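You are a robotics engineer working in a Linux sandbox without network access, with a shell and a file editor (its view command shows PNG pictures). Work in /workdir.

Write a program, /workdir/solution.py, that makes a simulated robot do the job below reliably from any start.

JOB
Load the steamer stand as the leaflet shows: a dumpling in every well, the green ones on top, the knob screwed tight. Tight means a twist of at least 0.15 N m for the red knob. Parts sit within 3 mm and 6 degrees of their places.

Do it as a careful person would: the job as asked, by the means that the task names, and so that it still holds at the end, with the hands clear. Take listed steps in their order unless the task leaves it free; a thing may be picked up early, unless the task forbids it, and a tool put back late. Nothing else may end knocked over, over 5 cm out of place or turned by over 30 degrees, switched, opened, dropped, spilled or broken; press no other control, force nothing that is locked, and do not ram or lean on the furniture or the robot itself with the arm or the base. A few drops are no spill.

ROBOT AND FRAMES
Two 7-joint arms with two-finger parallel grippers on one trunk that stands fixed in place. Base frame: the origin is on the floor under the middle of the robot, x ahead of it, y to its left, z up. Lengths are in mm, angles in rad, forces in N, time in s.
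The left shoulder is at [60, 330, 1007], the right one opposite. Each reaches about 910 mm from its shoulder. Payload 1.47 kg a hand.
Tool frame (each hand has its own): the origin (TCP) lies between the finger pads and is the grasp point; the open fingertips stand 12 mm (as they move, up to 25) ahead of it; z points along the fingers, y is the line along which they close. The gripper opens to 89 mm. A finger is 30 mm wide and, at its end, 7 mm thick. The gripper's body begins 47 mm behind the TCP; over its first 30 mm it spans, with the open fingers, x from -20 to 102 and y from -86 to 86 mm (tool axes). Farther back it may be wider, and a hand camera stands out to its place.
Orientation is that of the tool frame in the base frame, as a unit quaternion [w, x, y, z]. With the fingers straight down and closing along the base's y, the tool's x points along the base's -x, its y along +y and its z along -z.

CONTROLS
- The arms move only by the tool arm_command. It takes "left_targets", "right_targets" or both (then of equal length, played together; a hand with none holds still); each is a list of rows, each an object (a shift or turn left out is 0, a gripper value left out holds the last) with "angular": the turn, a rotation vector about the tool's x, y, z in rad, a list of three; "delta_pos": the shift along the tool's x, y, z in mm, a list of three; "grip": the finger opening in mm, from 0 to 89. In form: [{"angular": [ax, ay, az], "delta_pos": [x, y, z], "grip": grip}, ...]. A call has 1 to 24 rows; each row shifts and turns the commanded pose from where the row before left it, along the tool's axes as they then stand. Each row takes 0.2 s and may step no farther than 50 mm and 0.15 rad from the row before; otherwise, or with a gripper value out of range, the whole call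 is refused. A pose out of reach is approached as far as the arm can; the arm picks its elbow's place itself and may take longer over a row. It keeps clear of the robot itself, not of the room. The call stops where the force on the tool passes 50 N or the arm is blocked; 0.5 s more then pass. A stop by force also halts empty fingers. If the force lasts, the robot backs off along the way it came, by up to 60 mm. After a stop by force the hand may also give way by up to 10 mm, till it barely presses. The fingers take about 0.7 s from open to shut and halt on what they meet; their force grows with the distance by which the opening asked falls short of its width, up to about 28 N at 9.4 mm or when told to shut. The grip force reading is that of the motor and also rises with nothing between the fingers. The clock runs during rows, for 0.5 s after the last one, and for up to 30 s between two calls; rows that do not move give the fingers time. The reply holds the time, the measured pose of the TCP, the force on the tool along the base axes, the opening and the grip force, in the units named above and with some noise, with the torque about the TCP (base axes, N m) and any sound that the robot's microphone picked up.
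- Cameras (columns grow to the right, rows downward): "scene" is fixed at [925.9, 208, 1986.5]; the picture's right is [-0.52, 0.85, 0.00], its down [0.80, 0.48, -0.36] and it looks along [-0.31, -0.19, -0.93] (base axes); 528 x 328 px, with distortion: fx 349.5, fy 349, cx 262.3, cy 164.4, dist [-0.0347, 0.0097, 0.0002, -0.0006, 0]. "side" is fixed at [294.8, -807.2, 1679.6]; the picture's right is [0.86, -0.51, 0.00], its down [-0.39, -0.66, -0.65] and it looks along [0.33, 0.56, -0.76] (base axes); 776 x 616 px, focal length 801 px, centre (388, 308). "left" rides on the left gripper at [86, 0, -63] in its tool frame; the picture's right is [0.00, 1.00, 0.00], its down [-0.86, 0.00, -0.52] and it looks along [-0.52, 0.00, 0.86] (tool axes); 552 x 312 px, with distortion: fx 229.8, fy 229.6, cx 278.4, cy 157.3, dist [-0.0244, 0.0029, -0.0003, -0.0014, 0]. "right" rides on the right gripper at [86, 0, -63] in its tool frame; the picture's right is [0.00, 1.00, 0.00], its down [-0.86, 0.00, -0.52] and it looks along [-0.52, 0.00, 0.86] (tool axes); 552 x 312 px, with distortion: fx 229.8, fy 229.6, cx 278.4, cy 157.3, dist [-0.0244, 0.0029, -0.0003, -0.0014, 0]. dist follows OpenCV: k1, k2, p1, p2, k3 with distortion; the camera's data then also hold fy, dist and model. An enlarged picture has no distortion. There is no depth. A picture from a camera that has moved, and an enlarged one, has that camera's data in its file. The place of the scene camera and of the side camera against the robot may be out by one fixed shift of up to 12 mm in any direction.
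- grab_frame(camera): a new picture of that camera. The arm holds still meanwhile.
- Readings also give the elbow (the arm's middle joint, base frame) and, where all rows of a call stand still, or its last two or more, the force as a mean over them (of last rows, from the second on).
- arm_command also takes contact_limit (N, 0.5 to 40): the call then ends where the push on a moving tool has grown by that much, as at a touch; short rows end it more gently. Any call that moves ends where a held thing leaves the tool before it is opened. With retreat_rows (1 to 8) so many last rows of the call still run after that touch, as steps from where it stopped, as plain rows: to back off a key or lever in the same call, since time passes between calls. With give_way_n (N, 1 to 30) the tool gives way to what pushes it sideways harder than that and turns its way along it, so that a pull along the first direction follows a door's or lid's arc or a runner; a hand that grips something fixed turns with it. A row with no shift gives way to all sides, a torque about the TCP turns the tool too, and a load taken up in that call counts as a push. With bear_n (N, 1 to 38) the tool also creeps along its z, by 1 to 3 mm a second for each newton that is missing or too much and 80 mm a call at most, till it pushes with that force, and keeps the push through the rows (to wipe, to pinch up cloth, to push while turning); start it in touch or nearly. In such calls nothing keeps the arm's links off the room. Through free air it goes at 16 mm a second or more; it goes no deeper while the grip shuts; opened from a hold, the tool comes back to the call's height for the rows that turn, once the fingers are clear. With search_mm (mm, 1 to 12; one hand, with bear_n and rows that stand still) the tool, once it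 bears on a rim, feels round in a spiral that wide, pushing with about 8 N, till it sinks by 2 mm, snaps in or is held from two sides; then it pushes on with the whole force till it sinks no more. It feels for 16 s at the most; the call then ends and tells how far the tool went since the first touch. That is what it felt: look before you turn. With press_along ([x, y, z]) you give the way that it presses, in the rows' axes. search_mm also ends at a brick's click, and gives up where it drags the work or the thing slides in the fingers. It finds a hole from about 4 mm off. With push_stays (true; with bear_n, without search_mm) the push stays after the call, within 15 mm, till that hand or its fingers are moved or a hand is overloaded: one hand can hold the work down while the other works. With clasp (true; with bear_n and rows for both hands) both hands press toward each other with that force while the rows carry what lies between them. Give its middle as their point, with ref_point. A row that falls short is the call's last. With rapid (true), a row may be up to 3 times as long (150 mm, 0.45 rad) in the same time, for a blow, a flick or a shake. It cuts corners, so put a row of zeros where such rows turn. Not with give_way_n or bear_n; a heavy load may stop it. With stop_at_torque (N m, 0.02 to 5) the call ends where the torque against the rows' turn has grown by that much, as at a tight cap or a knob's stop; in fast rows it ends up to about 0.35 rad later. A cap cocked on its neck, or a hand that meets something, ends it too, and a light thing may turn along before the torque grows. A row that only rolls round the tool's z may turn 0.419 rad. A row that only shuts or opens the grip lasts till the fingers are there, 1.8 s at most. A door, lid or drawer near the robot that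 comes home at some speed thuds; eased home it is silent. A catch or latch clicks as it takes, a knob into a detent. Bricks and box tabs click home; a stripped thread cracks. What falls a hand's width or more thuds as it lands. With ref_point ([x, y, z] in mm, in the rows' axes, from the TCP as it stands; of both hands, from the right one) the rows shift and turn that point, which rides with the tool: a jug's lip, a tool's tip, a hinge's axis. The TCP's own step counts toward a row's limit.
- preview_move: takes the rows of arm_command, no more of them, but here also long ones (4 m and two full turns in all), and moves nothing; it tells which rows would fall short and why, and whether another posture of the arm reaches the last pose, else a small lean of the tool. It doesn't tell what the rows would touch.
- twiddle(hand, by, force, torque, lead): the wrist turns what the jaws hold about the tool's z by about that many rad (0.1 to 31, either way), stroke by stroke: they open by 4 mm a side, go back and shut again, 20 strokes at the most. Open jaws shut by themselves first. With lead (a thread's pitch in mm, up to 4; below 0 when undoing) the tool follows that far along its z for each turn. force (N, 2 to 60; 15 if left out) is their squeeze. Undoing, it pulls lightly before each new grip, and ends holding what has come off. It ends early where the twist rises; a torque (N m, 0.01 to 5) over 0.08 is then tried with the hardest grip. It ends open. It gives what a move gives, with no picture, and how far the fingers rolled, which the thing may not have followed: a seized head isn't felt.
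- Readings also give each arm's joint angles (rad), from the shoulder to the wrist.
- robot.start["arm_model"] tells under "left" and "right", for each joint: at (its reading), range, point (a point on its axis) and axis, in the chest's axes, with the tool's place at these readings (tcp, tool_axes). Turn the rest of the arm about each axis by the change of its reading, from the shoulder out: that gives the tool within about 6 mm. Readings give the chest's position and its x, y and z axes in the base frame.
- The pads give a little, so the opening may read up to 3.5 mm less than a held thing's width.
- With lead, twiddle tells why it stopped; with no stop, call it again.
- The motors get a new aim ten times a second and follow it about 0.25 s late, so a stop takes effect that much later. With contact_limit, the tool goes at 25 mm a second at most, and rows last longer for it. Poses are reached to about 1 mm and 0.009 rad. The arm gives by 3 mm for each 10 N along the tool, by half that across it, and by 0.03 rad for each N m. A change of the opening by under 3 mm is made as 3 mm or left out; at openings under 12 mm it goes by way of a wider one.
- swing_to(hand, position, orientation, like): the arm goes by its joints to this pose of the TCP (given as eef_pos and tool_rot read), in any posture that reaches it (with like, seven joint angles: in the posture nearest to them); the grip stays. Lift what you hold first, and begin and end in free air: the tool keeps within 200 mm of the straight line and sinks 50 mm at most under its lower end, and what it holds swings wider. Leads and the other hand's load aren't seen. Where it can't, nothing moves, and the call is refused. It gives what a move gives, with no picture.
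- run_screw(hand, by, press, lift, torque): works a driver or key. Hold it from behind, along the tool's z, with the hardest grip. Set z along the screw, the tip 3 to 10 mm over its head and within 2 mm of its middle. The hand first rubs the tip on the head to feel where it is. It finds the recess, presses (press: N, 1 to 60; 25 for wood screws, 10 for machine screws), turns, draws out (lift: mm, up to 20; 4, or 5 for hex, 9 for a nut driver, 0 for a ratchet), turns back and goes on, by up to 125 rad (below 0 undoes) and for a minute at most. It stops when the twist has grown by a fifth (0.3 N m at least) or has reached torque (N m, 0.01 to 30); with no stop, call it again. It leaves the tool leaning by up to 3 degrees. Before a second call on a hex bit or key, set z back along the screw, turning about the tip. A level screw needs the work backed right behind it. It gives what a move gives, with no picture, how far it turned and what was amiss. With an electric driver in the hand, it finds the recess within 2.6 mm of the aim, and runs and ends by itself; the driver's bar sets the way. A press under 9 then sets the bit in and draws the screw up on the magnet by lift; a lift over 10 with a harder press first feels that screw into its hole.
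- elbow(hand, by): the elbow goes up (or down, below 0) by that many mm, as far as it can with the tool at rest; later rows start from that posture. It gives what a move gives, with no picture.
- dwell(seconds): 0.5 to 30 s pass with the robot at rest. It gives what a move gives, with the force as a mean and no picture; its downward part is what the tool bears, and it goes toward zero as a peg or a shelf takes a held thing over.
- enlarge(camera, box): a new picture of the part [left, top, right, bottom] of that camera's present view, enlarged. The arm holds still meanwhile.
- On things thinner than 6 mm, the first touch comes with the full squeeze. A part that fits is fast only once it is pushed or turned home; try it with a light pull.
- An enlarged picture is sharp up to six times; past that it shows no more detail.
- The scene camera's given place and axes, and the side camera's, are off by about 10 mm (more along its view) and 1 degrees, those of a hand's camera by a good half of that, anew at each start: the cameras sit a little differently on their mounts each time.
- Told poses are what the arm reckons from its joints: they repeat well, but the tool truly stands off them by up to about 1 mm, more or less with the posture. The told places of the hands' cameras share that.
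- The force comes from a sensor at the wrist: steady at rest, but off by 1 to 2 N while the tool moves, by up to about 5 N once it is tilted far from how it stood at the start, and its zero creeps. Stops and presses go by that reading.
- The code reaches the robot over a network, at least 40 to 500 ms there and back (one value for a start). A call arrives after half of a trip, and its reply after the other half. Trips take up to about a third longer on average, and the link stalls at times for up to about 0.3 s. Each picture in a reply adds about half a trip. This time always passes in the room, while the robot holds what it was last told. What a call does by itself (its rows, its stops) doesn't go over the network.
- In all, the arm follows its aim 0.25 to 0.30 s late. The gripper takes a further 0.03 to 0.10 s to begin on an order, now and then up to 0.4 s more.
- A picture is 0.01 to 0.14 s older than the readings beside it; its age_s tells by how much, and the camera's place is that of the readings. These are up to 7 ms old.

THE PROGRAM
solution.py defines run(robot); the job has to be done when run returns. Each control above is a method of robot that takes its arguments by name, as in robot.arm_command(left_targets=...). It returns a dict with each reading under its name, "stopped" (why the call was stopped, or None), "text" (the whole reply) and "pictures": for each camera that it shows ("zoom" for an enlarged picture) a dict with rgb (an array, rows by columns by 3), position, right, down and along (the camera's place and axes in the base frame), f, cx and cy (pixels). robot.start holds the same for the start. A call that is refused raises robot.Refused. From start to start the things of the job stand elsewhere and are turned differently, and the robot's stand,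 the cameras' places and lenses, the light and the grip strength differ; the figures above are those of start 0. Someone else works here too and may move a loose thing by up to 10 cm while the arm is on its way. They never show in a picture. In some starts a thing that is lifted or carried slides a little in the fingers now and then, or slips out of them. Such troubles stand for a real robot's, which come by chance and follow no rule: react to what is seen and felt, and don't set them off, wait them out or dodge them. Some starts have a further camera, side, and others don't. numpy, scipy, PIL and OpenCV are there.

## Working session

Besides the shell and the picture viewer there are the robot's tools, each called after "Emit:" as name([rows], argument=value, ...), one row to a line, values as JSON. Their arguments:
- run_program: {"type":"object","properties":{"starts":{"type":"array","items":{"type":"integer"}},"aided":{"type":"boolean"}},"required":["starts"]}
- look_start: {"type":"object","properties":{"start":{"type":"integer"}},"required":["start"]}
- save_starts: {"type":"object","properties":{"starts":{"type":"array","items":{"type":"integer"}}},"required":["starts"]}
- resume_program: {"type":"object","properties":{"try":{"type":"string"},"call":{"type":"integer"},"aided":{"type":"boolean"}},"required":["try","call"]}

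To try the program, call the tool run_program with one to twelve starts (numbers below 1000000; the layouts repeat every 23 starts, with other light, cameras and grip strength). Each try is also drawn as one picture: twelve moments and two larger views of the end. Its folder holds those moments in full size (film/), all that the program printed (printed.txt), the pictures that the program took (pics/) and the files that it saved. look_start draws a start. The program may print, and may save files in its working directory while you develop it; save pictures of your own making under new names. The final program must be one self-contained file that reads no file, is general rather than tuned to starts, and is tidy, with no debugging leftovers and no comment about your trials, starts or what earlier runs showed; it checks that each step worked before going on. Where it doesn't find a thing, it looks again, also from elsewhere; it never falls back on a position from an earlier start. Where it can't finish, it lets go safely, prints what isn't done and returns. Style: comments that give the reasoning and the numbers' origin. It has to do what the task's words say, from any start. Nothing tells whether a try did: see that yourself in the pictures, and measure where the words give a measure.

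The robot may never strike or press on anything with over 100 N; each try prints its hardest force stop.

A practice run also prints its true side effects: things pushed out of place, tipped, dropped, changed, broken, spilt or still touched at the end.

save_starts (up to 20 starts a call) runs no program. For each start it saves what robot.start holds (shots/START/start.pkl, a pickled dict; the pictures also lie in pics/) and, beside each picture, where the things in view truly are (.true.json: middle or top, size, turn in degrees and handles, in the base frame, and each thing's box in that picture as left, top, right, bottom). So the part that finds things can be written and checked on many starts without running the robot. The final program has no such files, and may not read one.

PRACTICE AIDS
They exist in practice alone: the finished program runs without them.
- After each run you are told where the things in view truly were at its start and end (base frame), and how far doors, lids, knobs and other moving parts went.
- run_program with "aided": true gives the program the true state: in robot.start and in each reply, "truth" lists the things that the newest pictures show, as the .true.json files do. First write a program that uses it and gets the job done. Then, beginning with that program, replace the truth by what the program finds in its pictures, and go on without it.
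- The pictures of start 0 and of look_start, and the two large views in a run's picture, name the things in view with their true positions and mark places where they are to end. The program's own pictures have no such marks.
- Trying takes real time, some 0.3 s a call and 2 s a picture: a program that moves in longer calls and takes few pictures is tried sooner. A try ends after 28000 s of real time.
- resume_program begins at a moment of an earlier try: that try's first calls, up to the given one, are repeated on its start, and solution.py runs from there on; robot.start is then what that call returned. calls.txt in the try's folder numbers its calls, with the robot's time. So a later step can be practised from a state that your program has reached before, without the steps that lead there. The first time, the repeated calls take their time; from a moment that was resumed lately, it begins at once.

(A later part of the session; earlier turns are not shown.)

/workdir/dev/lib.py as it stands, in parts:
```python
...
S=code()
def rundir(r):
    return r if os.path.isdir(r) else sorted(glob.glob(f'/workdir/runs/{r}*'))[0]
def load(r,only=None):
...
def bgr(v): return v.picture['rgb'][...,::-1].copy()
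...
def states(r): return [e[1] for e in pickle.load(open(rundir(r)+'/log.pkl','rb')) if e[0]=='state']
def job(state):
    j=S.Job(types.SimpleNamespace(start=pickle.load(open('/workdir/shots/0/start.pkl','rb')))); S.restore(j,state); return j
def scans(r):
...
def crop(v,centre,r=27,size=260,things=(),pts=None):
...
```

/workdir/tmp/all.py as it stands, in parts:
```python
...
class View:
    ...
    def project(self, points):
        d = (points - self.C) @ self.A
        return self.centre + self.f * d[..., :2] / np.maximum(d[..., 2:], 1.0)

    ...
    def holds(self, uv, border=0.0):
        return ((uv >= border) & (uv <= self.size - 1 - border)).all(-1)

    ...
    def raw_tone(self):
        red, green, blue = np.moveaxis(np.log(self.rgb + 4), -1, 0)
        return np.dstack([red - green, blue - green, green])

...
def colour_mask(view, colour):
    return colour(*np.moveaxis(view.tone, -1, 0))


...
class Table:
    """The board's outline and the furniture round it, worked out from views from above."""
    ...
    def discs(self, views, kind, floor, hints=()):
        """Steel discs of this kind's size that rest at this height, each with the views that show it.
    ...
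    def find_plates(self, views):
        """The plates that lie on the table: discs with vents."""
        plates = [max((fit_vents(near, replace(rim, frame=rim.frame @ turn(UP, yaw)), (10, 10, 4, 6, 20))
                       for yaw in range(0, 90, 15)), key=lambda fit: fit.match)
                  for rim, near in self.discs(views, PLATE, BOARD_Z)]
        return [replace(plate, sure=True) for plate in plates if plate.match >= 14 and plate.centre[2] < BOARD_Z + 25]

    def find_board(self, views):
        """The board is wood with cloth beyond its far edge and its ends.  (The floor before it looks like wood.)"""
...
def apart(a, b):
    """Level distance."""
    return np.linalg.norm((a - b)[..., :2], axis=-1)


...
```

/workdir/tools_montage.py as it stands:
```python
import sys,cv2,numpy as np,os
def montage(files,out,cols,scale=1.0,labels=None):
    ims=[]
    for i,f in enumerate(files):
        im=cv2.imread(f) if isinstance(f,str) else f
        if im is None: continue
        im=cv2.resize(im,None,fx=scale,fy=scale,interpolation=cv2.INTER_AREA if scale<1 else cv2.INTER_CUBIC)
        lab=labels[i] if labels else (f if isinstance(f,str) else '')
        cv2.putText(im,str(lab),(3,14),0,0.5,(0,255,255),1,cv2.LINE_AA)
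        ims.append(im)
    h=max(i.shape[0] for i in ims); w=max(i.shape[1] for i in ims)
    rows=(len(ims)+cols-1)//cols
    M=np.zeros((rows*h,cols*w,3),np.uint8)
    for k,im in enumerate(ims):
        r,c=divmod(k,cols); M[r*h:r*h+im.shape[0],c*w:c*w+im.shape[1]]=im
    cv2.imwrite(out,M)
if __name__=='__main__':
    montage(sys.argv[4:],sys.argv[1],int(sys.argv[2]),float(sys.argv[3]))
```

Emit:
run_program(starts=[101,102,106,107,108,113,100,93,104,110], aided=true)

```text
start 101: the program ran to its end; ended at 1515 s after 892 calls; force stops 0; side effects: none; picture: runs/035_start101/film.png
truly, at the start (base frame, mm): steamer stand middle [578.0, -10.0, 853.0], turned -90.0 degrees; short spacer middle [558.0, -147.0, 780.0], turned 127.0 degrees; steamer plate middle [530.0, 497.0, 777.0], turned 12.0 degrees; wheat dumpling middle [630.0, -201.0, 783.0], turned 73.0 degrees; wheat dumpling middle [591.0, -353.0, 783.0], turned 58.0 degrees; wheat dumpling middle [466.0, -210.0, 783.0], turned -169.0 degrees; wheat dumpling middle [675.0, -266.0, 783.0], turned -49.0 degrees; long spacer middle [480.0, -385.0, 788.0], turned 111.0 degrees; steamer plate middle [516.0, 302.0, 777.0], turned -70.0 degrees; wheat dumpling middle [634.0, -530.0, 774.0], turned -151.0 degrees; wheat dumpling middle [490.0, -270.0, 783.0], turned -154.0 degrees; wheat dumpling middle [459.0, -442.0, 783.0], turned 77.0 degrees; wheat dumpling middle [559.0, -196.0, 783.0], turned -101.0 degrees; long spacer middle [460.0, 3.0, 788.0], turned 32.0 degrees; steamer plate middle [600.0, 154.0, 777.0], turned -50.0 degrees; spinach dumpling middle [461.0, -139.0, 783.0], turned 76.0 degrees
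truly, at the end (base frame, mm): steamer stand middle [578.0, -10.0, 853.0], turned -94.0 degrees; short spacer middle [579.0, -11.0, 914.0], turned 143.0 degrees; steamer plate middle [578.0, -10.0, 903.0], turned -4.0 degrees; wheat dumpling middle [611.0, 19.0, 821.0], turned 40.0 degrees; wheat dumpling middle [546.0, -38.0, 821.0], turned 90.0 degrees; wheat dumpling middle [607.0, -42.0, 821.0], turned -162.0 degrees; wheat dumpling middle [550.0, 22.0, 867.0], turned -17.0 degrees; long spacer middle [579.0, -11.0, 876.0], turned 149.0 degrees; steamer plate middle [578.0, -11.0, 857.0], turned -94.0 degrees; wheat dumpling middle [545.0, -39.0, 867.0], turned 130.0 degrees; wheat dumpling middle [550.0, 22.0, 821.0], turned -133.0 degrees; wheat dumpling middle [610.0, 17.0, 867.0], turned 128.0 degrees; wheat dumpling middle [606.0, -43.0, 867.0], turned -95.0 degrees; long spacer middle [579.0, -10.0, 830.0], turned 2.0 degrees; steamer plate middle [579.0, -10.0, 811.0], turned 86.0 degrees; spinach dumpling middle [610.0, 18.0, 913.0], turned 92.0 degrees
Step 12: a wheat dumpling is not where it was.
The stand is loaded and its knob is tight.
real 1642

start 102: the program ran to its end; ended at 1460 s after 847 calls; force stops 0; side effects: none; picture: runs/035_start102/film.png
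truly, at the start (base frame, mm): steamer stand middle [678.0, 40.0, 853.0], turned -90.0 degrees; short spacer middle [558.0, 176.0, 780.0], turned 156.0 degrees; steamer plate middle [743.0, 565.0, 777.0], turned 47.0 degrees; wheat dumpling middle [730.0, -151.0, 783.0], turned 73.0 degrees; wheat dumpling middle [659.0, -291.0, 783.0], turned 71.0 degrees; wheat dumpling middle [587.0, -151.0, 783.0], turned 104.0 degrees; wheat dumpling middle [764.0, -258.0, 783.0], turned 31.0 degrees; long spacer middle [546.0, 20.0, 788.0], turned -152.0 degrees; steamer plate middle [616.0, 352.0, 777.0], turned -70.0 degrees; wheat dumpling middle [635.0, -369.0, 783.0], turned -139.0 degrees; wheat dumpling middle [648.0, -110.0, 783.0], turned -83.0 degrees; wheat dumpling middle [753.0, -331.0, 783.0], turned -23.0 degrees; wheat dumpling middle [562.0, -86.0, 783.0], turned -156.0 degrees; long spacer middle [571.0, -214.0, 788.0], turned 47.0 degrees; steamer plate middle [700.0, 204.0, 777.0], turned -50.0 degrees; spinach dumpling middle [556.0, -312.0, 783.0], turned 77.0 degrees
truly, at the end (base frame, mm): steamer stand middle [679.0, 41.0, 853.0], turned -93.0 degrees; short spacer middle [680.0, 40.0, 914.0], turned 151.0 degrees; steamer plate middle [679.0, 40.0, 903.0], turned -5.0 degrees; wheat dumpling middle [647.0, 13.0, 821.0], turned 80.0 degrees; wheat dumpling middle [712.0, 71.0, 867.0], turned 134.0 degrees; wheat dumpling middle [651.0, 73.0, 821.0], turned 81.0 degrees; wheat dumpling middle [709.0, 9.0, 867.0], turned 63.0 degrees; long spacer middle [679.0, 41.0, 830.0], turned -163.0 degrees; steamer plate middle [679.0, 41.0, 857.0], turned -93.0 degrees; wheat dumpling middle [651.0, 74.0, 867.0], turned -108.0 degrees; wheat dumpling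 middle [709.0, 9.0, 821.0], turned -85.0 degrees; wheat dumpling middle [648.0, 13.0, 867.0], turned -7.0 degrees; wheat dumpling middle [712.0, 70.0, 821.0], turned -141.0 degrees; long spacer middle [679.0, 40.0, 876.0], turned 64.0 degrees; steamer plate middle [679.0, 41.0, 811.0], turned -93.0 degrees; spinach dumpling middle [647.0, 13.0, 913.0], turned 99.0 degrees
Step 1: the fingers missed the short spacer.
The stand is loaded and its knob is tight.
real 1559

start 106: the program ran to its end; ended at 1240 s after 722 calls; force stops 0; side effects: none; picture: runs/035_start106/film.png
truly, at the start (base frame, mm): steamer stand middle [628.0, -10.0, 853.0], turned -90.0 degrees; short spacer middle [518.0, -120.0, 780.0], turned -90.0 degrees; steamer plate middle [729.0, 506.0, 777.0], turned 76.0 degrees; wheat dumpling middle [512.0, -180.0, 783.0], turned -70.0 degrees; wheat dumpling middle [609.0, -341.0, 783.0], turned 71.0 degrees; wheat dumpling middle [615.0, -191.0, 783.0], turned -76.0 degrees; wheat dumpling middle [676.0, -268.0, 783.0], turned 137.0 degrees; long spacer middle [608.0, -120.0, 788.0], turned -90.0 degrees; steamer plate middle [566.0, 302.0, 777.0], turned -70.0 degrees; wheat dumpling middle [618.0, -430.0, 783.0], turned 107.0 degrees; wheat dumpling middle [523.0, -42.0, 783.0], turned -21.0 degrees; wheat dumpling middle [679.0, -337.0, 783.0], turned -145.0 degrees; wheat dumpling middle [743.0, -255.0, 779.0], turned 2.0 degrees; long spacer middle [543.0, -262.0, 788.0], turned 68.0 degrees; steamer plate middle [650.0, 154.0, 777.0], turned -50.0 degrees; spinach dumpling middle [536.0, -336.0, 783.0], turned -81.0 degrees
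truly, at the end (base frame, mm): steamer stand middle [628.0, -11.0, 853.0], turned -93.0 degrees; short spacer middle [628.0, -10.0, 792.0], turned -90.0 degrees; steamer plate middle [628.0, -11.0, 903.0], turned -3.0 degrees; wheat dumpling middle [599.0, 21.0, 821.0], turned -68.0 degrees; wheat dumpling middle [659.0, 18.0, 867.0], turned 93.0 degrees; wheat dumpling middle [657.0, -43.0, 821.0], turned -70.0 degrees; wheat dumpling middle [596.0, -39.0, 821.0], turned 174.0 degrees; long spacer middle [627.0, -10.0, 830.0], turned 87.0 degrees; steamer plate middle [627.0, -11.0, 857.0], turned -93.0 degrees; wheat dumpling middle [598.0, 20.0, 867.0], turned 144.0 degrees; wheat dumpling middle [659.0, 17.0, 821.0], turned -19.0 degrees; wheat dumpling middle [656.0, -43.0, 867.0], turned -114.0 degrees; wheat dumpling middle [595.0, -40.0, 867.0], turned -27.0 degrees; long spacer middle [628.0, -11.0, 876.0], turned 76.0 degrees; steamer plate middle [628.0, -11.0, 811.0], turned -93.0 degrees; spinach dumpling middle [660.0, 18.0, 913.0], turned -29.0 degrees
The stand is loaded and its knob is tight.
real 1449

start 107: the program ran to its end; ended at 1242 s after 705 calls; force stops 0; side effects: none; picture: runs/035_start107/film.png
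truly, at the start (base frame, mm): steamer stand middle [628.0, -60.0, 853.0], turned -90.0 degrees; short spacer middle [543.0, -200.0, 780.0], turned -49.0 degrees; steamer plate middle [689.0, 474.0, 777.0], turned 81.0 degrees; wheat dumpling middle [726.0, -320.0, 783.0], turned 46.0 degrees; wheat dumpling middle [609.0, -391.0, 783.0], turned 71.0 degrees; wheat dumpling middle [537.0, -251.0, 783.0], turned 104.0 degrees; wheat dumpling middle [698.0, -386.0, 783.0], turned -99.0 degrees; long spacer middle [499.0, 83.0, 788.0], turned -37.0 degrees; steamer plate middle [566.0, 252.0, 777.0], turned -70.0 degrees; wheat dumpling middle [518.0, -531.0, 779.0], turned 102.0 degrees; wheat dumpling middle [540.0, -320.0, 783.0], turned -154.0 degrees; wheat dumpling middle [514.0, -93.0, 783.0], turned 7.0 degrees; wheat dumpling middle [636.0, -234.0, 783.0], turned 13.0 degrees; long spacer middle [653.0, -170.0, 788.0], turned -90.0 degrees; steamer plate middle [650.0, 104.0, 777.0], turned -50.0 degrees; spinach dumpling middle [536.0, -386.0, 783.0], turned -81.0 degrees
truly, at the end (base frame, mm): steamer stand middle [628.0, -60.0, 853.0], turned -94.0 degrees; short spacer middle [628.0, -60.0, 914.0], turned -34.0 degrees; steamer plate middle [628.0, -61.0, 903.0], turned -4.0 degrees; wheat dumpling middle [656.0, -93.0, 867.0], turned 67.0 degrees; wheat dumpling middle [599.0, -29.0, 867.0], turned 107.0 degrees; wheat dumpling middle [600.0, -29.0, 821.0], turned 105.0 degrees; wheat dumpling middle [660.0, -33.0, 867.0], turned -67.0 degrees; long spacer middle [628.0, -60.0, 876.0], turned -58.0 degrees; steamer plate middle [628.0, -61.0, 857.0], turned -94.0 degrees; wheat dumpling middle [595.0, -90.0, 867.0], turned 82.0 degrees; wheat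 dumpling middle [596.0, -90.0, 821.0], turned -132.0 degrees; wheat dumpling middle [659.0, -32.0, 821.0], turned 18.0 degrees; wheat dumpling middle [657.0, -93.0, 821.0], turned 34.0 degrees; long spacer middle [628.0, -61.0, 830.0], turned -71.0 degrees; steamer plate middle [628.0, -61.0, 811.0], turned -93.0 degrees; spinach dumpling middle [660.0, -33.0, 913.0], turned -44.0 degrees
The stand is loaded and its knob is tight.
real 1377

start 108: the program ran to its end; ended at 1241 s after 736 calls; force stops 0; side effects: none; picture: runs/035_start108/film.png
truly, at the start (base frame, mm): steamer stand middle [628.0, -10.0, 853.0], turned -90.0 degrees; short spacer middle [717.0, -76.0, 780.0], turned 83.0 degrees; steamer plate middle [643.0, 515.0, 777.0], turned -96.0 degrees; wheat dumpling middle [537.0, -261.0, 783.0], turned 96.0 degrees; wheat dumpling middle [744.0, -465.0, 778.0], turned -170.0 degrees; wheat dumpling middle [743.0, -257.0, 778.0], turned 97.0 degrees; wheat dumpling middle [597.0, -272.0, 783.0], turned 39.0 degrees; long spacer middle [517.0, -63.0, 788.0], turned -17.0 degrees; steamer plate middle [566.0, 302.0, 777.0], turned -70.0 degrees; wheat dumpling middle [663.0, -207.0, 783.0], turned 151.0 degrees; wheat dumpling middle [628.0, -113.0, 783.0], turned 95.0 degrees; wheat dumpling middle [679.0, -337.0, 783.0], turned -145.0 degrees; wheat dumpling middle [533.0, -170.0, 783.0], turned -85.0 degrees; long spacer middle [730.0, -38.0, 788.0], turned 146.0 degrees; steamer plate middle [650.0, 154.0, 777.0], turned -50.0 degrees; spinach dumpling middle [520.0, -352.0, 783.0], turned -157.0 degrees
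truly, at the end (base frame, mm): steamer stand middle [629.0, -7.0, 853.0], turned -91.0 degrees; short spacer middle [630.0, -8.0, 792.0], turned 94.0 degrees; steamer plate middle [629.0, -7.0, 903.0], turned 179.0 degrees; wheat dumpling middle [660.0, 22.0, 867.0], turned 123.0 degrees; wheat dumpling middle [599.0, -36.0, 867.0], turned 175.0 degrees; wheat dumpling middle [600.0, 25.0, 867.0], turned 136.0 degrees; wheat dumpling middle [599.0, -37.0, 821.0], turned 78.0 degrees; long spacer middle [630.0, -7.0, 830.0], turned -23.0 degrees; steamer plate middle [629.0, -7.0, 857.0], turned -91.0 degrees; wheat dumpling middle [600.0, 24.0, 821.0], turned 174.0 degrees; wheat dumpling middle [660.0, 22.0, 821.0], turned 39.0 degrees; wheat dumpling middle [660.0, -38.0, 867.0], turned -115.0 degrees; wheat dumpling middle [659.0, -38.0, 821.0], turned -77.0 degrees; long spacer middle [630.0, -7.0, 876.0], turned 20.0 degrees; steamer plate middle [630.0, -8.0, 811.0], turned -91.0 degrees; spinach dumpling middle [659.0, -38.0, 913.0], turned -132.0 degrees
The stand is loaded and its knob is tight.
real 1451

start 113: the program ran to its end; ended at 1728 s after 861 calls; force stops 0; side effects: none; picture: runs/035_start113/film.png
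truly, at the start (base frame, mm): steamer stand middle [678.0, 40.0, 853.0], turned -90.0 degrees; short spacer middle [555.0, 59.0, 780.0], turned -133.0 degrees; steamer plate middle [643.0, 582.0, 777.0], turned 166.0 degrees; wheat dumpling middle [577.0, -211.0, 783.0], turned -140.0 degrees; wheat dumpling middle [659.0, -291.0, 783.0], turned 71.0 degrees; wheat dumpling middle [557.0, 141.0, 783.0], turned 149.0 degrees; wheat dumpling middle [792.0, -164.0, 779.0], turned -71.0 degrees; long spacer middle [663.0, -50.0, 788.0], turned 26.0 degrees; steamer plate middle [616.0, 352.0, 777.0], turned -70.0 degrees; wheat dumpling middle [721.0, -66.0, 783.0], turned 50.0 degrees; wheat dumpling middle [555.0, -55.0, 783.0], turned -121.0 degrees; wheat dumpling middle [571.0, -479.0, 774.0], turned 102.0 degrees; wheat dumpling middle [725.0, -178.0, 783.0], turned 178.0 degrees; long spacer middle [596.0, -108.0, 788.0], turned -119.0 degrees; steamer plate middle [700.0, 204.0, 777.0], turned -50.0 degrees; spinach dumpling middle [549.0, -284.0, 783.0], turned -64.0 degrees
truly, at the end (base frame, mm): steamer stand middle [682.0, 43.0, 853.0], turned -92.0 degrees; short spacer middle [683.0, 43.0, 792.0], turned -113.0 degrees; steamer plate middle [683.0, 44.0, 903.0], turned 178.0 degrees; wheat dumpling middle [713.0, 12.0, 867.0], turned -133.0 degrees; wheat dumpling middle [714.0, 74.0, 867.0], turned 145.0 degrees; wheat dumpling middle [651.0, 15.0, 821.0], turned 137.0 degrees; wheat dumpling middle [652.0, 14.0, 867.0], turned -41.0 degrees; long spacer middle [682.0, 44.0, 830.0], turned 0.0 degrees; steamer plate middle [683.0, 43.0, 857.0], turned -92.0 degrees; wheat dumpling middle [712.0, 11.0, 821.0], turned 67.0 degrees; wheat dumpling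 middle [714.0, 73.0, 821.0], turned -113.0 degrees; wheat dumpling middle [654.0, 75.0, 867.0], turned -61.0 degrees; wheat dumpling middle [653.0, 76.0, 821.0], turned -179.0 degrees; long spacer middle [683.0, 43.0, 876.0], turned -143.0 degrees; steamer plate middle [682.0, 44.0, 811.0], turned -92.0 degrees; spinach dumpling middle [712.0, 13.0, 913.0], turned -61.0 degrees
The stand is loaded and its knob is tight.
real 1837

start 100: the program ran to its end; ended at 1011 s after 667 calls; force stops 0; side effects: none; picture: runs/035_start100/film.png
truly, at the start (base frame, mm): steamer stand middle [628.0, -60.0, 853.0], turned -90.0 degrees; short spacer middle [494.0, -191.0, 780.0], turned 178.0 degrees; steamer plate middle [603.0, 461.0, 777.0], turned -23.0 degrees; wheat dumpling middle [639.0, -184.0, 783.0], turned -6.0 degrees; wheat dumpling middle [568.0, -164.0, 783.0], turned -175.0 degrees; wheat dumpling middle [543.0, -230.0, 783.0], turned 91.0 degrees; wheat dumpling middle [679.0, -295.0, 783.0], turned 50.0 degrees; long spacer middle [766.0, -144.0, 769.0], turned 97.0 degrees; steamer plate middle [566.0, 252.0, 777.0], turned -70.0 degrees; wheat dumpling middle [710.0, -503.0, 783.0], turned -50.0 degrees; wheat dumpling middle [540.0, -320.0, 783.0], turned -154.0 degrees; wheat dumpling middle [675.0, -399.0, 783.0], turned -171.0 degrees; wheat dumpling middle [609.0, -246.0, 783.0], turned -101.0 degrees; long spacer middle [495.0, -80.0, 788.0], turned -170.0 degrees; steamer plate middle [650.0, 104.0, 777.0], turned -50.0 degrees; spinach dumpling middle [536.0, -386.0, 783.0], turned -81.0 degrees
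truly, at the end (base frame, mm): steamer stand middle [628.0, -59.0, 853.0], turned -90.0 degrees; short spacer middle [628.0, -60.0, 792.0], turned -173.0 degrees; steamer plate middle [603.0, 461.0, 777.0], turned -23.0 degrees; wheat dumpling middle [660.0, -29.0, 821.0], turned -22.0 degrees; wheat dumpling middle [659.0, -90.0, 867.0], turned 150.0 degrees; wheat dumpling middle [598.0, -29.0, 821.0], turned 117.0 degrees; wheat dumpling middle [599.0, -29.0, 867.0], turned 70.0 degrees; long spacer middle [766.0, -144.0, 769.0], turned 97.0 degrees; steamer plate middle [629.0, -60.0, 857.0], turned -91.0 degrees; wheat dumpling middle [599.0, -90.0, 867.0], turned -45.0 degrees; wheat dumpling middle [598.0, -89.0, 821.0], turned -99.0 degrees; wheat dumpling middle [659.0, -30.0, 867.0], turned -131.0 degrees; wheat dumpling middle [659.0, -89.0, 821.0], turned -76.0 degrees; long spacer middle [628.0, -59.0, 830.0], turned -145.0 degrees; steamer plate middle [628.0, -60.0, 811.0], turned -90.0 degrees; spinach dumpling middle [536.0, -386.0, 783.0], turned -81.0 degrees
Step 3: the fingers met something on the way to the long spacer.
Step 3: the fingers met something on the way to the long spacer.
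Step 3: a wheat dumpling is not where it was.
Step 13: no long spacer can be reached.
Step 13: no long spacer can be reached.
Step 13: no long spacer can be reached.
Step 13: no long spacer can be reached.
Step 13: no long spacer can be reached.
Step 13: no long spacer can be reached.
Step 13: no long spacer can be reached.
Step 13: no long spacer can be reached.
Step 13: no long spacer can be reached.
Step 13: no long spacer can be reached.
Step 13: no long spacer can be reached.
Step 13: no long spacer can be reached.
Step 13: no long spacer can be reached.
Step 13: no long spacer can be reached.
Not finished: the long spacer could not be put on.
Still to go on: long spacer, plate, green dumpling, green dumpling, green dumpling, green dumpling, short spacer, knob.
real 1033

start 93: the program ran to its end; ended at 1440 s after 880 calls; force stops 0; side effects: none; picture: runs/035_start93/film.png
truly, at the start (base frame, mm): steamer stand middle [578.0, 90.0, 853.0], turned -90.0 degrees; short spacer middle [453.0, 41.0, 780.0], turned -97.0 degrees; steamer plate middle [624.0, 622.0, 777.0], turned -29.0 degrees; wheat dumpling middle [693.0, -170.0, 779.0], turned 88.0 degrees; wheat dumpling middle [559.0, -241.0, 783.0], turned 71.0 degrees; wheat dumpling middle [473.0, 102.0, 783.0], turned 32.0 degrees; wheat dumpling middle [647.0, -347.0, 783.0], turned -16.0 degrees; long spacer middle [577.0, -184.0, 788.0], turned 46.0 degrees; steamer plate middle [516.0, 402.0, 777.0], turned -70.0 degrees; wheat dumpling middle [557.0, -308.0, 783.0], turned 71.0 degrees; wheat dumpling middle [491.0, -215.0, 783.0], turned 178.0 degrees; wheat dumpling middle [629.0, -237.0, 783.0], turned -145.0 degrees; wheat dumpling middle [559.0, -96.0,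 783.0], turned -101.0 degrees; long spacer middle [603.0, -20.0, 788.0], turned -90.0 degrees; steamer plate middle [600.0, 254.0, 777.0], turned -50.0 degrees; spinach dumpling middle [534.0, -427.0, 774.0], turned 57.0 degrees
truly, at the end (base frame, mm): steamer stand middle [578.0, 87.0, 853.0], turned -90.0 degrees; short spacer middle [578.0, 87.0, 792.0], turned -91.0 degrees; steamer plate middle [578.0, 87.0, 903.0], turned -90.0 degrees; wheat dumpling middle [547.0, 118.0, 867.0], turned -98.0 degrees; wheat dumpling middle [609.0, 117.0, 867.0], turned 99.0 degrees; wheat dumpling middle [547.0, 118.0, 821.0], turned 117.0 degrees; wheat dumpling middle [547.0, 57.0, 867.0], turned 24.0 degrees; long spacer middle [577.0, 88.0, 876.0], turned 70.0 degrees; steamer plate middle [578.0, 87.0, 857.0], turned -90.0 degrees; wheat dumpling middle [548.0, 57.0, 821.0], turned 91.0 degrees; wheat dumpling middle [609.0, 58.0, 821.0], turned -171.0 degrees; wheat dumpling middle [609.0, 117.0, 821.0], turned -128.0 degrees; wheat dumpling middle [608.0, 55.0, 867.0], turned -81.0 degrees; long spacer middle [578.0, 87.0, 830.0], turned -90.0 degrees; steamer plate middle [578.0, 87.0, 811.0], turned 0.0 degrees; spinach dumpling middle [548.0, 118.0, 913.0], turned -54.0 degrees
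Step 6: a wheat dumpling is not where it was.
The stand is loaded and its knob is tight.
real 1608

start 104: the program ran to its end; ended at 1463 s after 889 calls; force stops 0; side effects: none; picture: runs/035_start104/film.png
truly, at the start (base frame, mm): steamer stand middle [578.0, -10.0, 853.0], turned -90.0 degrees; short spacer middle [514.0, -118.0, 780.0], turned -106.0 degrees; steamer plate middle [600.0, 450.0, 777.0], turned -90.0 degrees; wheat dumpling middle [465.0, -409.0, 783.0], turned 167.0 degrees; wheat dumpling middle [522.0, -489.0, 779.0], turned 173.0 degrees; wheat dumpling middle [450.0, -250.0, 783.0], turned 66.0 degrees; wheat dumpling middle [650.0, -467.0, 783.0], turned -79.0 degrees; long spacer middle [467.0, 147.0, 788.0], turned 173.0 degrees; steamer plate middle [516.0, 302.0, 777.0], turned -70.0 degrees; wheat dumpling middle [627.0, -244.0, 783.0], turned 30.0 degrees; wheat dumpling middle [694.0, -349.0, 778.0], turned 94.0 degrees; wheat dumpling middle [481.0, -169.0, 783.0], turned 120.0 degrees; wheat dumpling middle [545.0, -194.0, 783.0], turned 168.0 degrees; long spacer middle [594.0, -338.0, 788.0], turned 77.0 degrees; steamer plate middle [600.0, 154.0, 777.0], turned -50.0 degrees; spinach dumpling middle [486.0, -336.0, 783.0], turned -81.0 degrees
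truly, at the end (base frame, mm): steamer stand middle [580.0, -9.0, 853.0], turned -92.0 degrees; short spacer middle [579.0, -9.0, 792.0], turned -88.0 degrees; steamer plate middle [580.0, -8.0, 903.0], turned 179.0 degrees; wheat dumpling middle [548.0, -38.0, 821.0], turned -140.0 degrees; wheat dumpling middle [548.0, -39.0, 867.0], turned -122.0 degrees; wheat dumpling middle [611.0, 20.0, 867.0], turned 83.0 degrees; wheat dumpling middle [609.0, -40.0, 867.0], turned -42.0 degrees; long spacer middle [579.0, -8.0, 830.0], turned 155.0 degrees; steamer plate middle [580.0, -9.0, 857.0], turned -92.0 degrees; wheat dumpling middle [551.0, 23.0, 821.0], turned 47.0 degrees; wheat dumpling middle [550.0, 21.0, 867.0], turned 95.0 degrees; wheat dumpling middle [611.0, 21.0, 821.0], turned 138.0 degrees; wheat dumpling middle [609.0, -40.0, 821.0], turned -153.0 degrees; long spacer middle [579.0, -9.0, 876.0], turned 106.0 degrees; steamer plate middle [580.0, -9.0, 811.0], turned -92.0 degrees; spinach dumpling middle [609.0, -39.0, 913.0], turned -42.0 degrees
Step 6: the fingers missed the wheat dumpling.
The stand is loaded and its knob is tight.
real 1584

start 110: the program ran to its end; ended at 723 s after 558 calls; force stops 0; side effects: none; picture: runs/035_start110/film.png
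truly, at the start (base frame, mm): steamer stand middle [622.0, 47.0, 853.0], turned -90.0 degrees; short spacer middle [627.0, -47.0, 780.0], turned 164.0 degrees; steamer plate middle [594.0, 546.0, 777.0], turned -179.0 degrees; wheat dumpling middle [780.0, -14.0, 774.0], turned -24.0 degrees; wheat dumpling middle [737.0, -183.0, 778.0], turned -8.0 degrees; wheat dumpling middle [531.0, -144.0, 783.0], turned 104.0 degrees; wheat dumpling middle [670.0, -211.0, 783.0], turned 137.0 degrees; long spacer middle [594.0, -339.0, 788.0], turned 99.0 degrees; steamer plate middle [559.0, 359.0, 777.0], turned -70.0 degrees; wheat dumpling middle [597.0, -395.0, 783.0], turned -62.0 degrees; wheat dumpling middle [534.0, -213.0, 783.0], turned -154.0 degrees; wheat dumpling middle [673.0, -280.0, 783.0], turned -145.0 degrees; wheat dumpling middle [639.0, -120.0, 783.0], turned 156.0 degrees; long spacer middle [594.0, -269.0, 788.0], turned 155.0 degrees; steamer plate middle [643.0, 211.0, 777.0], turned -50.0 degrees; spinach dumpling middle [528.0, -426.0, 778.0], turned -96.0 degrees
truly, at the end (base frame, mm): steamer stand middle [622.0, 47.0, 853.0], turned -90.0 degrees; short spacer middle [627.0, -47.0, 780.0], turned 164.0 degrees; steamer plate middle [594.0, 546.0, 777.0], turned -179.0 degrees; wheat dumpling middle [780.0, -14.0, 774.0], turned -24.0 degrees; wheat dumpling middle [737.0, -183.0, 778.0], turned -8.0 degrees; wheat dumpling middle [531.0, -144.0, 783.0], turned 104.0 degrees; wheat dumpling middle [670.0, -211.0, 783.0], turned 137.0 degrees; long spacer middle [594.0, -339.0, 788.0], turned 99.0 degrees; steamer plate middle [559.0, 359.0, 777.0], turned -70.0 degrees; wheat dumpling middle [597.0, -395.0, 783.0], turned -62.0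 degrees; wheat dumpling middle [534.0, -213.0, 783.0], turned -154.0 degrees; wheat dumpling middle [673.0, -280.0, 783.0], turned -145.0 degrees; wheat dumpling middle [639.0, -120.0, 783.0], turned 156.0 degrees; long spacer middle [594.0, -269.0, 788.0], turned 155.0 degrees; steamer plate middle [643.0, 211.0, 777.0], turned -50.0 degrees; spinach dumpling middle [528.0, -426.0, 778.0], turned -96.0 degrees
Step 1: the stand is not to be seen.
Step 1: the stand is not to be seen.
Step 1: the stand is not to be seen.
Step 1: the stand is not to be seen.
Step 1: the stand is not to be seen.
Step 1: the stand is not to be seen.
Step 1: the stand is not to be seen.
Not finished: the short spacer could not be put on.
Still to go on: short spacer, plate, wheat dumpling, wheat dumpling, wheat dumpling, wheat dumpling, long spacer, plate, wheat dumpling, wheat dumpling, wheat dumpling, wheat dumpling, long spacer, plate, green dumpling, green dumpling, green dumpling, green dumpling, short spacer, knob.
real 485
```

```bash
cd /workdir; head -5 runs/035_start110/dbg.txt | cut -c1-200; grep -v settle runs/035_start100/dbg.txt | sed -n 14,50p | cut -c1-250; cat > dev/t3.py <<'E'
from lib import *
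r='035_start110'
sc=scans(r); Z,W=sc[0]; Z=Z[:20]
ims=[]
for v in Z:
    if abs(v.C[1]-100)<260 and 560<v.C[0]<700:
        im=bgr(v); ims.append(cv2.resize(im,(500,283))); im[S.colour_mask(v,S.is_steel)]=(255,0,0); im[S.colour_mask(v,S.is_cloth)]=(0,255,0);im[S.colour_mask(v,S.is_wood)]//=2; ims.append(cv2.resize(im,(500,283))); print(v.C,v.camera.tint)
montage(ims,'tmp/m1.png',4,1)
t=S.Table(); t.find_board(Z+W[:8]); print(t.middle)
print([(p.centre,p.match) for p in t.find_plates(Z)])
print([(p.centre,p.match) for p,_ in t.discs(Z,S.FOOT,769)])
E
python3 dev/t3.py
```

```text
calib left [-4.91  0.45  5.59] [0.36 0.07 0.14] 126 130 [ 85.97  -0.3  -63.4 ]
calib right [ -1.79   1.22 -13.38] [ 0.16  0.2  -0.07] 145 152 [ 87.22  -0.07 -62.75]
!!! Step 1: the stand is not to be seen.
calib left [-4.93  0.47  5.61] [0.36 0.02 0.14] 125 128 [ 86.06  -0.34 -63.35]
calib right [ -1.15   1.01 -13.59] [ 0.13 -0.08 -0.07] 142 149 [ 87.15   0.1  -62.46]
  seated [-0.75 -0.72 -0.01] 0.83 tilt 0.0 yaw 45.0 <[-1.15  0.55 -0.01] 0 -173.0>
2 plate right [651. 103. 778.] tilt 0 pitch 0 [ 0.  72.  24.6] ('final', np.float64(811.5), 0) mark -0.1 clock 167.0 plan 0.0
  hover [-1.89  0.92 -0.44] 24 <[-0.82  0.34  0.69] 0 -50.0>
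  grip 6.4 27.5 err [-0.45  0.13  0.42]
  rim [0.17 0.01 0.02] 0.99 <[ -0.23   0.28 -77.98] 0 -90.0>
  rod [-0.24 -0.05  0.  ] 0.94 [627.53 -59.77 932.  ]
  held [ 0.04 69.37 28.64] moved [ 0.27 -2.74  6.53] turn [5.7  0.26 0.02] 24 5.9 <[-0.04  0.55 -0.24] 6 -89.0>
  held [-0.3  68.97 29.52] moved [-0.34 -0.4   0.88] turn [ 0.34 -0.1  -0.01] 24 5.9 <[-0.09  0.44  0.55] 0 -90.0>
  enter [0. 0.] True [  0.69   0.25 -10.  ] [-0.2  0.6 -1.1] [0.1 0.6]
   !! right stopped in row 4 (right hand): the force on the tool changed by as much as was asked; the commanded pose now l [] [555.3 -58.8 949.7] [-0.3  0.2 -1.6]
  down [ 0.99 -0.25  3.3 ] [-0.5  0.  -1.3]
  seated [ 0.53 -0.41  0.18] 18 tilt 0.1 yaw 45.0 <[-0.93  0.82  0.68] 0 -90.0>
     poses 0.27 [(0.89, 90, 7, 758.4), (0.89, 90, 7, 758.2), (0.32, 104, -18, 757.5), (0.27, 159, 67, 749.4)]
  inspect long spacer [ 765.09 -143.75  768.91] tilt 90 7 match 0.89 0.88 <[-0.91  0.25 -0.09] 90 97.0>
3 long spacer right [ 765. -144.  769.] tilt 90 pitch -105 [ 0.  0. 21.] ('aside', array([525.,  50., 779.]), 90) mark -14.9 clock 223.7 plan 15.3
  hover [ 0.46  0.13 -0.  ] 0.92 <[-0.45  0.38 -0.09] 90 97.0>
   !! right stopped in row 5 (right hand): the force on the tool changed by as much as was asked; the commanded pose now l [] [ 759.9 -139.1  812.1] [-0.2  0.6  0.8]
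   !! right stopped in row 3 (right hand): the force on the tool changed by as much as was asked; the commanded pose now l [] [ 759.6 -139.3  812.1] [-0.4  0.5  0.1]
!!! Step 3: the fingers met something on the way to the long spacer.
survey [629.25 -60.81 775.  ] 20 [('wheat', [1.0, 0.99, 0.97, 0.94, 0.94, 0.87, 0.92, 0.82, 0.5, 0.47]), ('green', [0.9, 0.92, 0.93, 0.75]), ('short', [0.87]), ('long ', [0.93, 0.91]), ('knob', [0.96]), ('plate', [62.0, 77.0])]
     poses 0.27 [(0.9, 90, 7, 758.8), (0.91, 90, 7, 758.6), (0.66, 97, 2, 757.5), (0.32, 139, -74, 747.7)]
  inspect long spacer [ 765.27 -143.6   768.85] tilt 90 7 match 0.91 0.88 <[-0.73  0.4  -0.15] 90 97.0>
3 long spacer right [ 765. -144.  769.] tilt 90 pitch -105 [ 0.  0. 21.] ('aside', array([525.,  50., 779.]), 90) mark -15.8 clock 347.8 plan 20.5
  hover [0.24 0.03 0.  ] 0.94 <[-0.49  0.43 -0.15] 90 97.0>
   !! right stopped in row 6 (right hand): the force on the tool changed by as much as was asked; the commanded pose now l [] [ 760.6 -138.3  812.1] [-0.4  0.4  0.9]
   !! right stopped in row 4 (right hand): the force on the tool changed by as much as was asked; the commanded pose now l [] [ 759.8 -139.   812. ] [-0.4  0.3  0.6]
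!!! Step 3: the fingers met something on the way to the long spacer.
survey [629.21 -60.78 775.  ] 20 [('wheat', [0.97, 0.94, 1.0, 0.99, 0.94, 0.87, 0.82, 0.92, 0.57]), ('green', [0.75, 0.92, 0.9, 0.93]), ('short', [0.87]), ('long ', [0.93, 0.91]), ('knob', [0.96]), ('plate', [77.0, 62.0])]
3 wheat dumpling left [ 569. -165.  784.] tilt 0 pitch -10 [-10.    0.   24.4] ('final', np.float64(821.5), 0) mark -2.9 clock 405.9 plan 6.1
  hover [-6.55  7.46  0.  ] 0.0 
!!! Step 3: a wheat dumpling is not where it was.
survey [629.63 -60.95 775.  ] 20 [('wheat', [0.97, 0.94, 0.92, 0.94, 0.99, 0.87, 1.0, 0.82, 0.62, 0.49]), ('green', [0.92, 0.9, 0.75, 0.93]), ('short', [0.87]), ('long ', [0.93, 0.91]), ('knob', [0.96]), ('plate', [62.0, 77.0])]
3 wheat dumpling right [ 640. -183.  784.] tilt 0 pitch 0 [ 0.   0.  24.4] ('final', np.float64(828.5), 10) mark -3.4 clock 525.7 plan 5.7
  hover [-1.76 -0.65  0.  ] 0.83 <[-0.4  -0.05  0.5 ] 0 -6.0>
  grip 34.8 1.9 err [0.6  0.45 0.6 ]
  vents 45.0 22
  held [ 1.19 -0.12 18.43] moved [ 0.84 -0.12 -2.07] turn [ 0.85 -1.12 -0.  ] 0.87 34.8 <[-1.18  0.16  1.42] 10 -20.0>
[ 618.18  285.63 1109.09] [ 0.34 -0.41  4.12]
[ 618.58   86.22 1109.59] [ 0.34 -0.41  4.12]
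[ 616.81 -114.51 1107.59] [ 0.23 -0.38  4.56]
[ 617.35   85.19 1106.03] [ 0.23 -0.38  4.56]
[605.   87.5]
[(array([596.3 , 546.23, 779.03]), np.int64(92)), (array([562.02, 359.05, 778.18]), np.int64(66)), (array([645.93, 210.52, 777.81]), np.int64(57))]
[(array([573.27, 354.12, 775.05]), np.float64(0.36830054338739115)), (array([640.58, 212.48, 775.01]), np.float64(0.3550236094683696)), (array([604.26, 553.98, 774.99]), np.float64(0.26818894286203987)), (array([857.27, 219.6 , 775.  ]), np.float64(0.16325143160592648)), (array([874.74, 139.2 , 774.99]), np.float64(0.1374969910229692)), (array([871.92, 309.72, 775.  ]), np.float64(0.1354542149182728))]
```

View /workdir/tmp/m1.png

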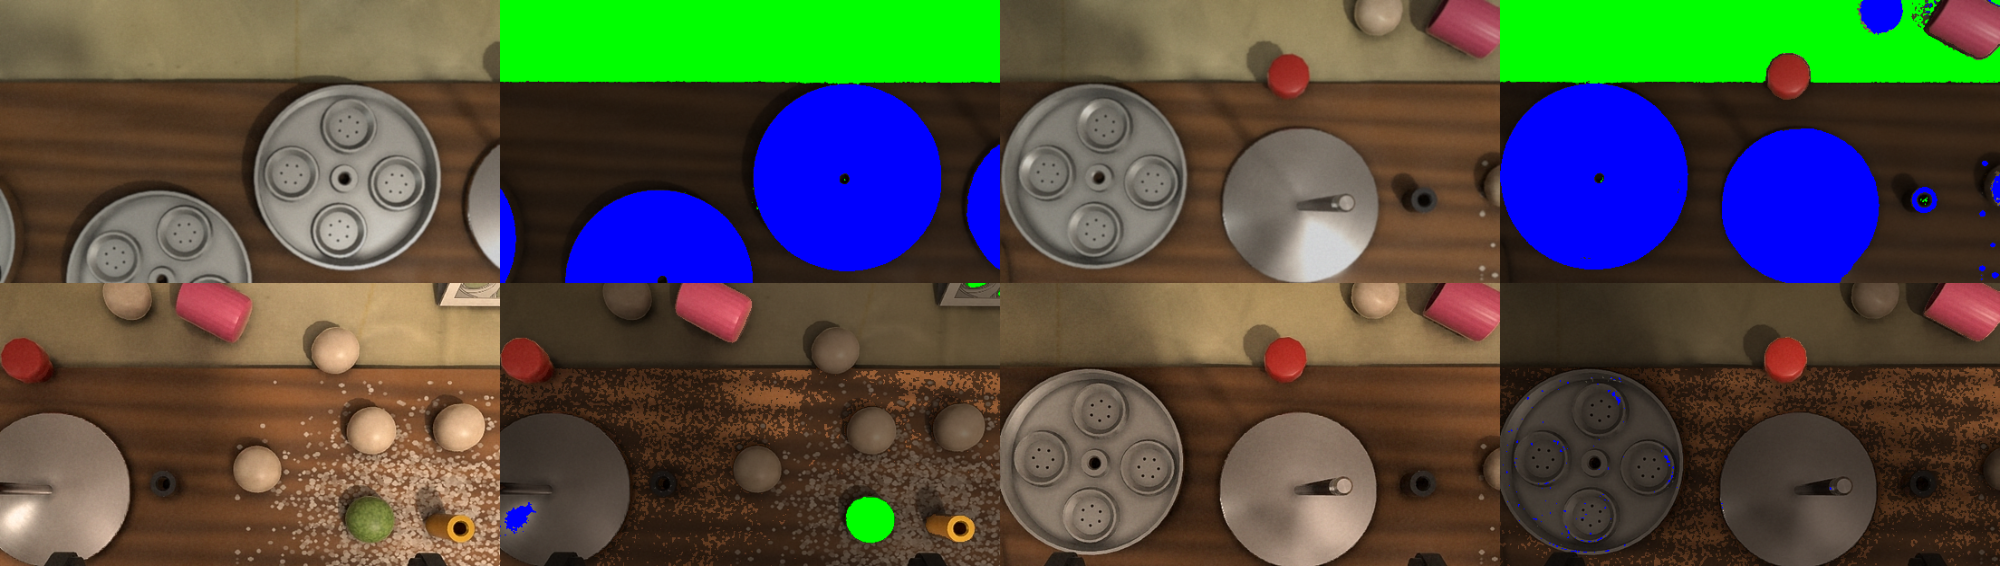

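```bash
cd /workdir && ls shots | wc -l; ls shots | sort -n | tail -1; cat > dev/t4.py <<'E'
from lib import *
from scipy import ndimage
def tint(tones):
    edges=np.arange(-1.5,1.5,.02)
    H=ndimage.gaussian_filter(np.histogram2d(tones[:,0],tones[:,1],[edges,edges])[0],(1.5,3))
    both=H*np.roll(H,(11,-4),(0,1))
    i,j=np.unravel_index(both.argmax(),both.shape); t=edges[[i,j]]+.01
    near=(abs(tones[:,:2]-t)<(.13,.25)).all(1); T=np.median(tones[near],0)
    c=(abs(tones[:,:2]-t-(-.22,.08))<(.1,.25)).all(1)
    return T,np.median(tones[c],0)-T
out=[]
for r in sorted(glob.glob('runs/03[345]*')):
    L=pickle.load(open(r+'/log.pkl','rb')); P=[e[1] for e in L if e[0]=='pic']
    idx=[i for i,e in enumerate(P) if e['by'].split('/')[-1] in('scan','get_bearings')][:28]
    V,_=load(r,set(idx))
    for h in 'left','right':
        A=[V[i] for i in idx if P[i]['hand']==h]
        res=[]
        for views in A[:1],[v for v in A[1:] if v.C[0]>500 and v.f>300]:
            tones=np.concatenate([v.raw_tone[::4,::4].reshape(-1,3) for v in views])
            brown=tones[(tones[:,0]>.17)&(tones[:,0]<.55)&(tones[:,1]<-.1)]
            res.append((np.median(brown,0),*tint(tones)))
        out.append(np.r_[res[1][1],res[1][1]-res[1][0],res[1][2],res[0][1]-res[1][1]])
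        if abs(out[-1][3:5]).max()>.015 or abs(out[-1][9:11]).max()>.04: print(r,h,out[-1])
out=np.array(out); print(np.percentile(out,[0,10,50,90,100],axis=0))
E
python3 dev/t4.py
```

```text
23
22
runs/035_start104 right [ 0.39 -0.37  4.31  0.02 -0.03 -0.11 -0.24  0.15  0.52 -0.02  0.02  0.05]
runs/035_start110 right [ 0.43 -0.48  4.23  0.2  -0.1  -0.35 -0.24  0.15  0.59 -0.02  0.01  0.25]
[[ 0.22 -0.48  4.09 -0.   -0.1  -0.35 -0.26  0.09  0.48 -0.04 -0.03 -0.06]
 [ 0.28 -0.4   4.32 -0.   -0.   -0.02 -0.25  0.09  0.49 -0.03 -0.03  0.  ]
 [ 0.31 -0.35  4.43  0.   -0.   -0.   -0.24  0.13  0.61 -0.02 -0.    0.09]
 [ 0.34 -0.31  4.56  0.    0.    0.01 -0.23  0.15  0.74 -0.01  0.02  0.19]
 [ 0.43 -0.28  4.6   0.2   0.01  0.01 -0.22  0.16  0.82 -0.    0.03  0.26]]
```

```bash
cd /workdir && cat > dev/t5.py <<'E'
from lib import *
r='035_start100'
L=pickle.load(open(rundir(r)+'/log.pkl','rb')); F=[e for e in L if e[0]=='fit' and e[1] in('inspect','hover') and e[3]['kind']=='long spacer'][:4]
V,_=load(r,{i for e in F for i in e[2]}); ims=[]
j=job([s for s in states(r) if len(s['load'])==2][0]); Fu=j.table.furniture; Fu=Fu[S.apart(Fu,np.array([765,-144,0]))<70]; print(Fu.min(0),Fu.max(0))
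for e in F:
    for i in e[2]:
        v=V[i]; im=bgr(v)
        for p in v.project(Fu[Fu[:,2]>800]): cv2.circle(im,tuple(p.astype(int)),2,(255,255,0),-1)
        ims.append(cv2.resize(im,(500,283)))
Z,W=scans(r)[0]
ims+=[crop(v,np.array([765,-124,775.]),70,283) for v in Z if v.holds(v.project(np.array([765,-124,775.])),20)][:3]
montage(ims,'tmp/m1.png',3,1)
E
python3 dev/t5.py
```

```text
[ 742. -212.  761.] [ 830. -160.  884.]
```

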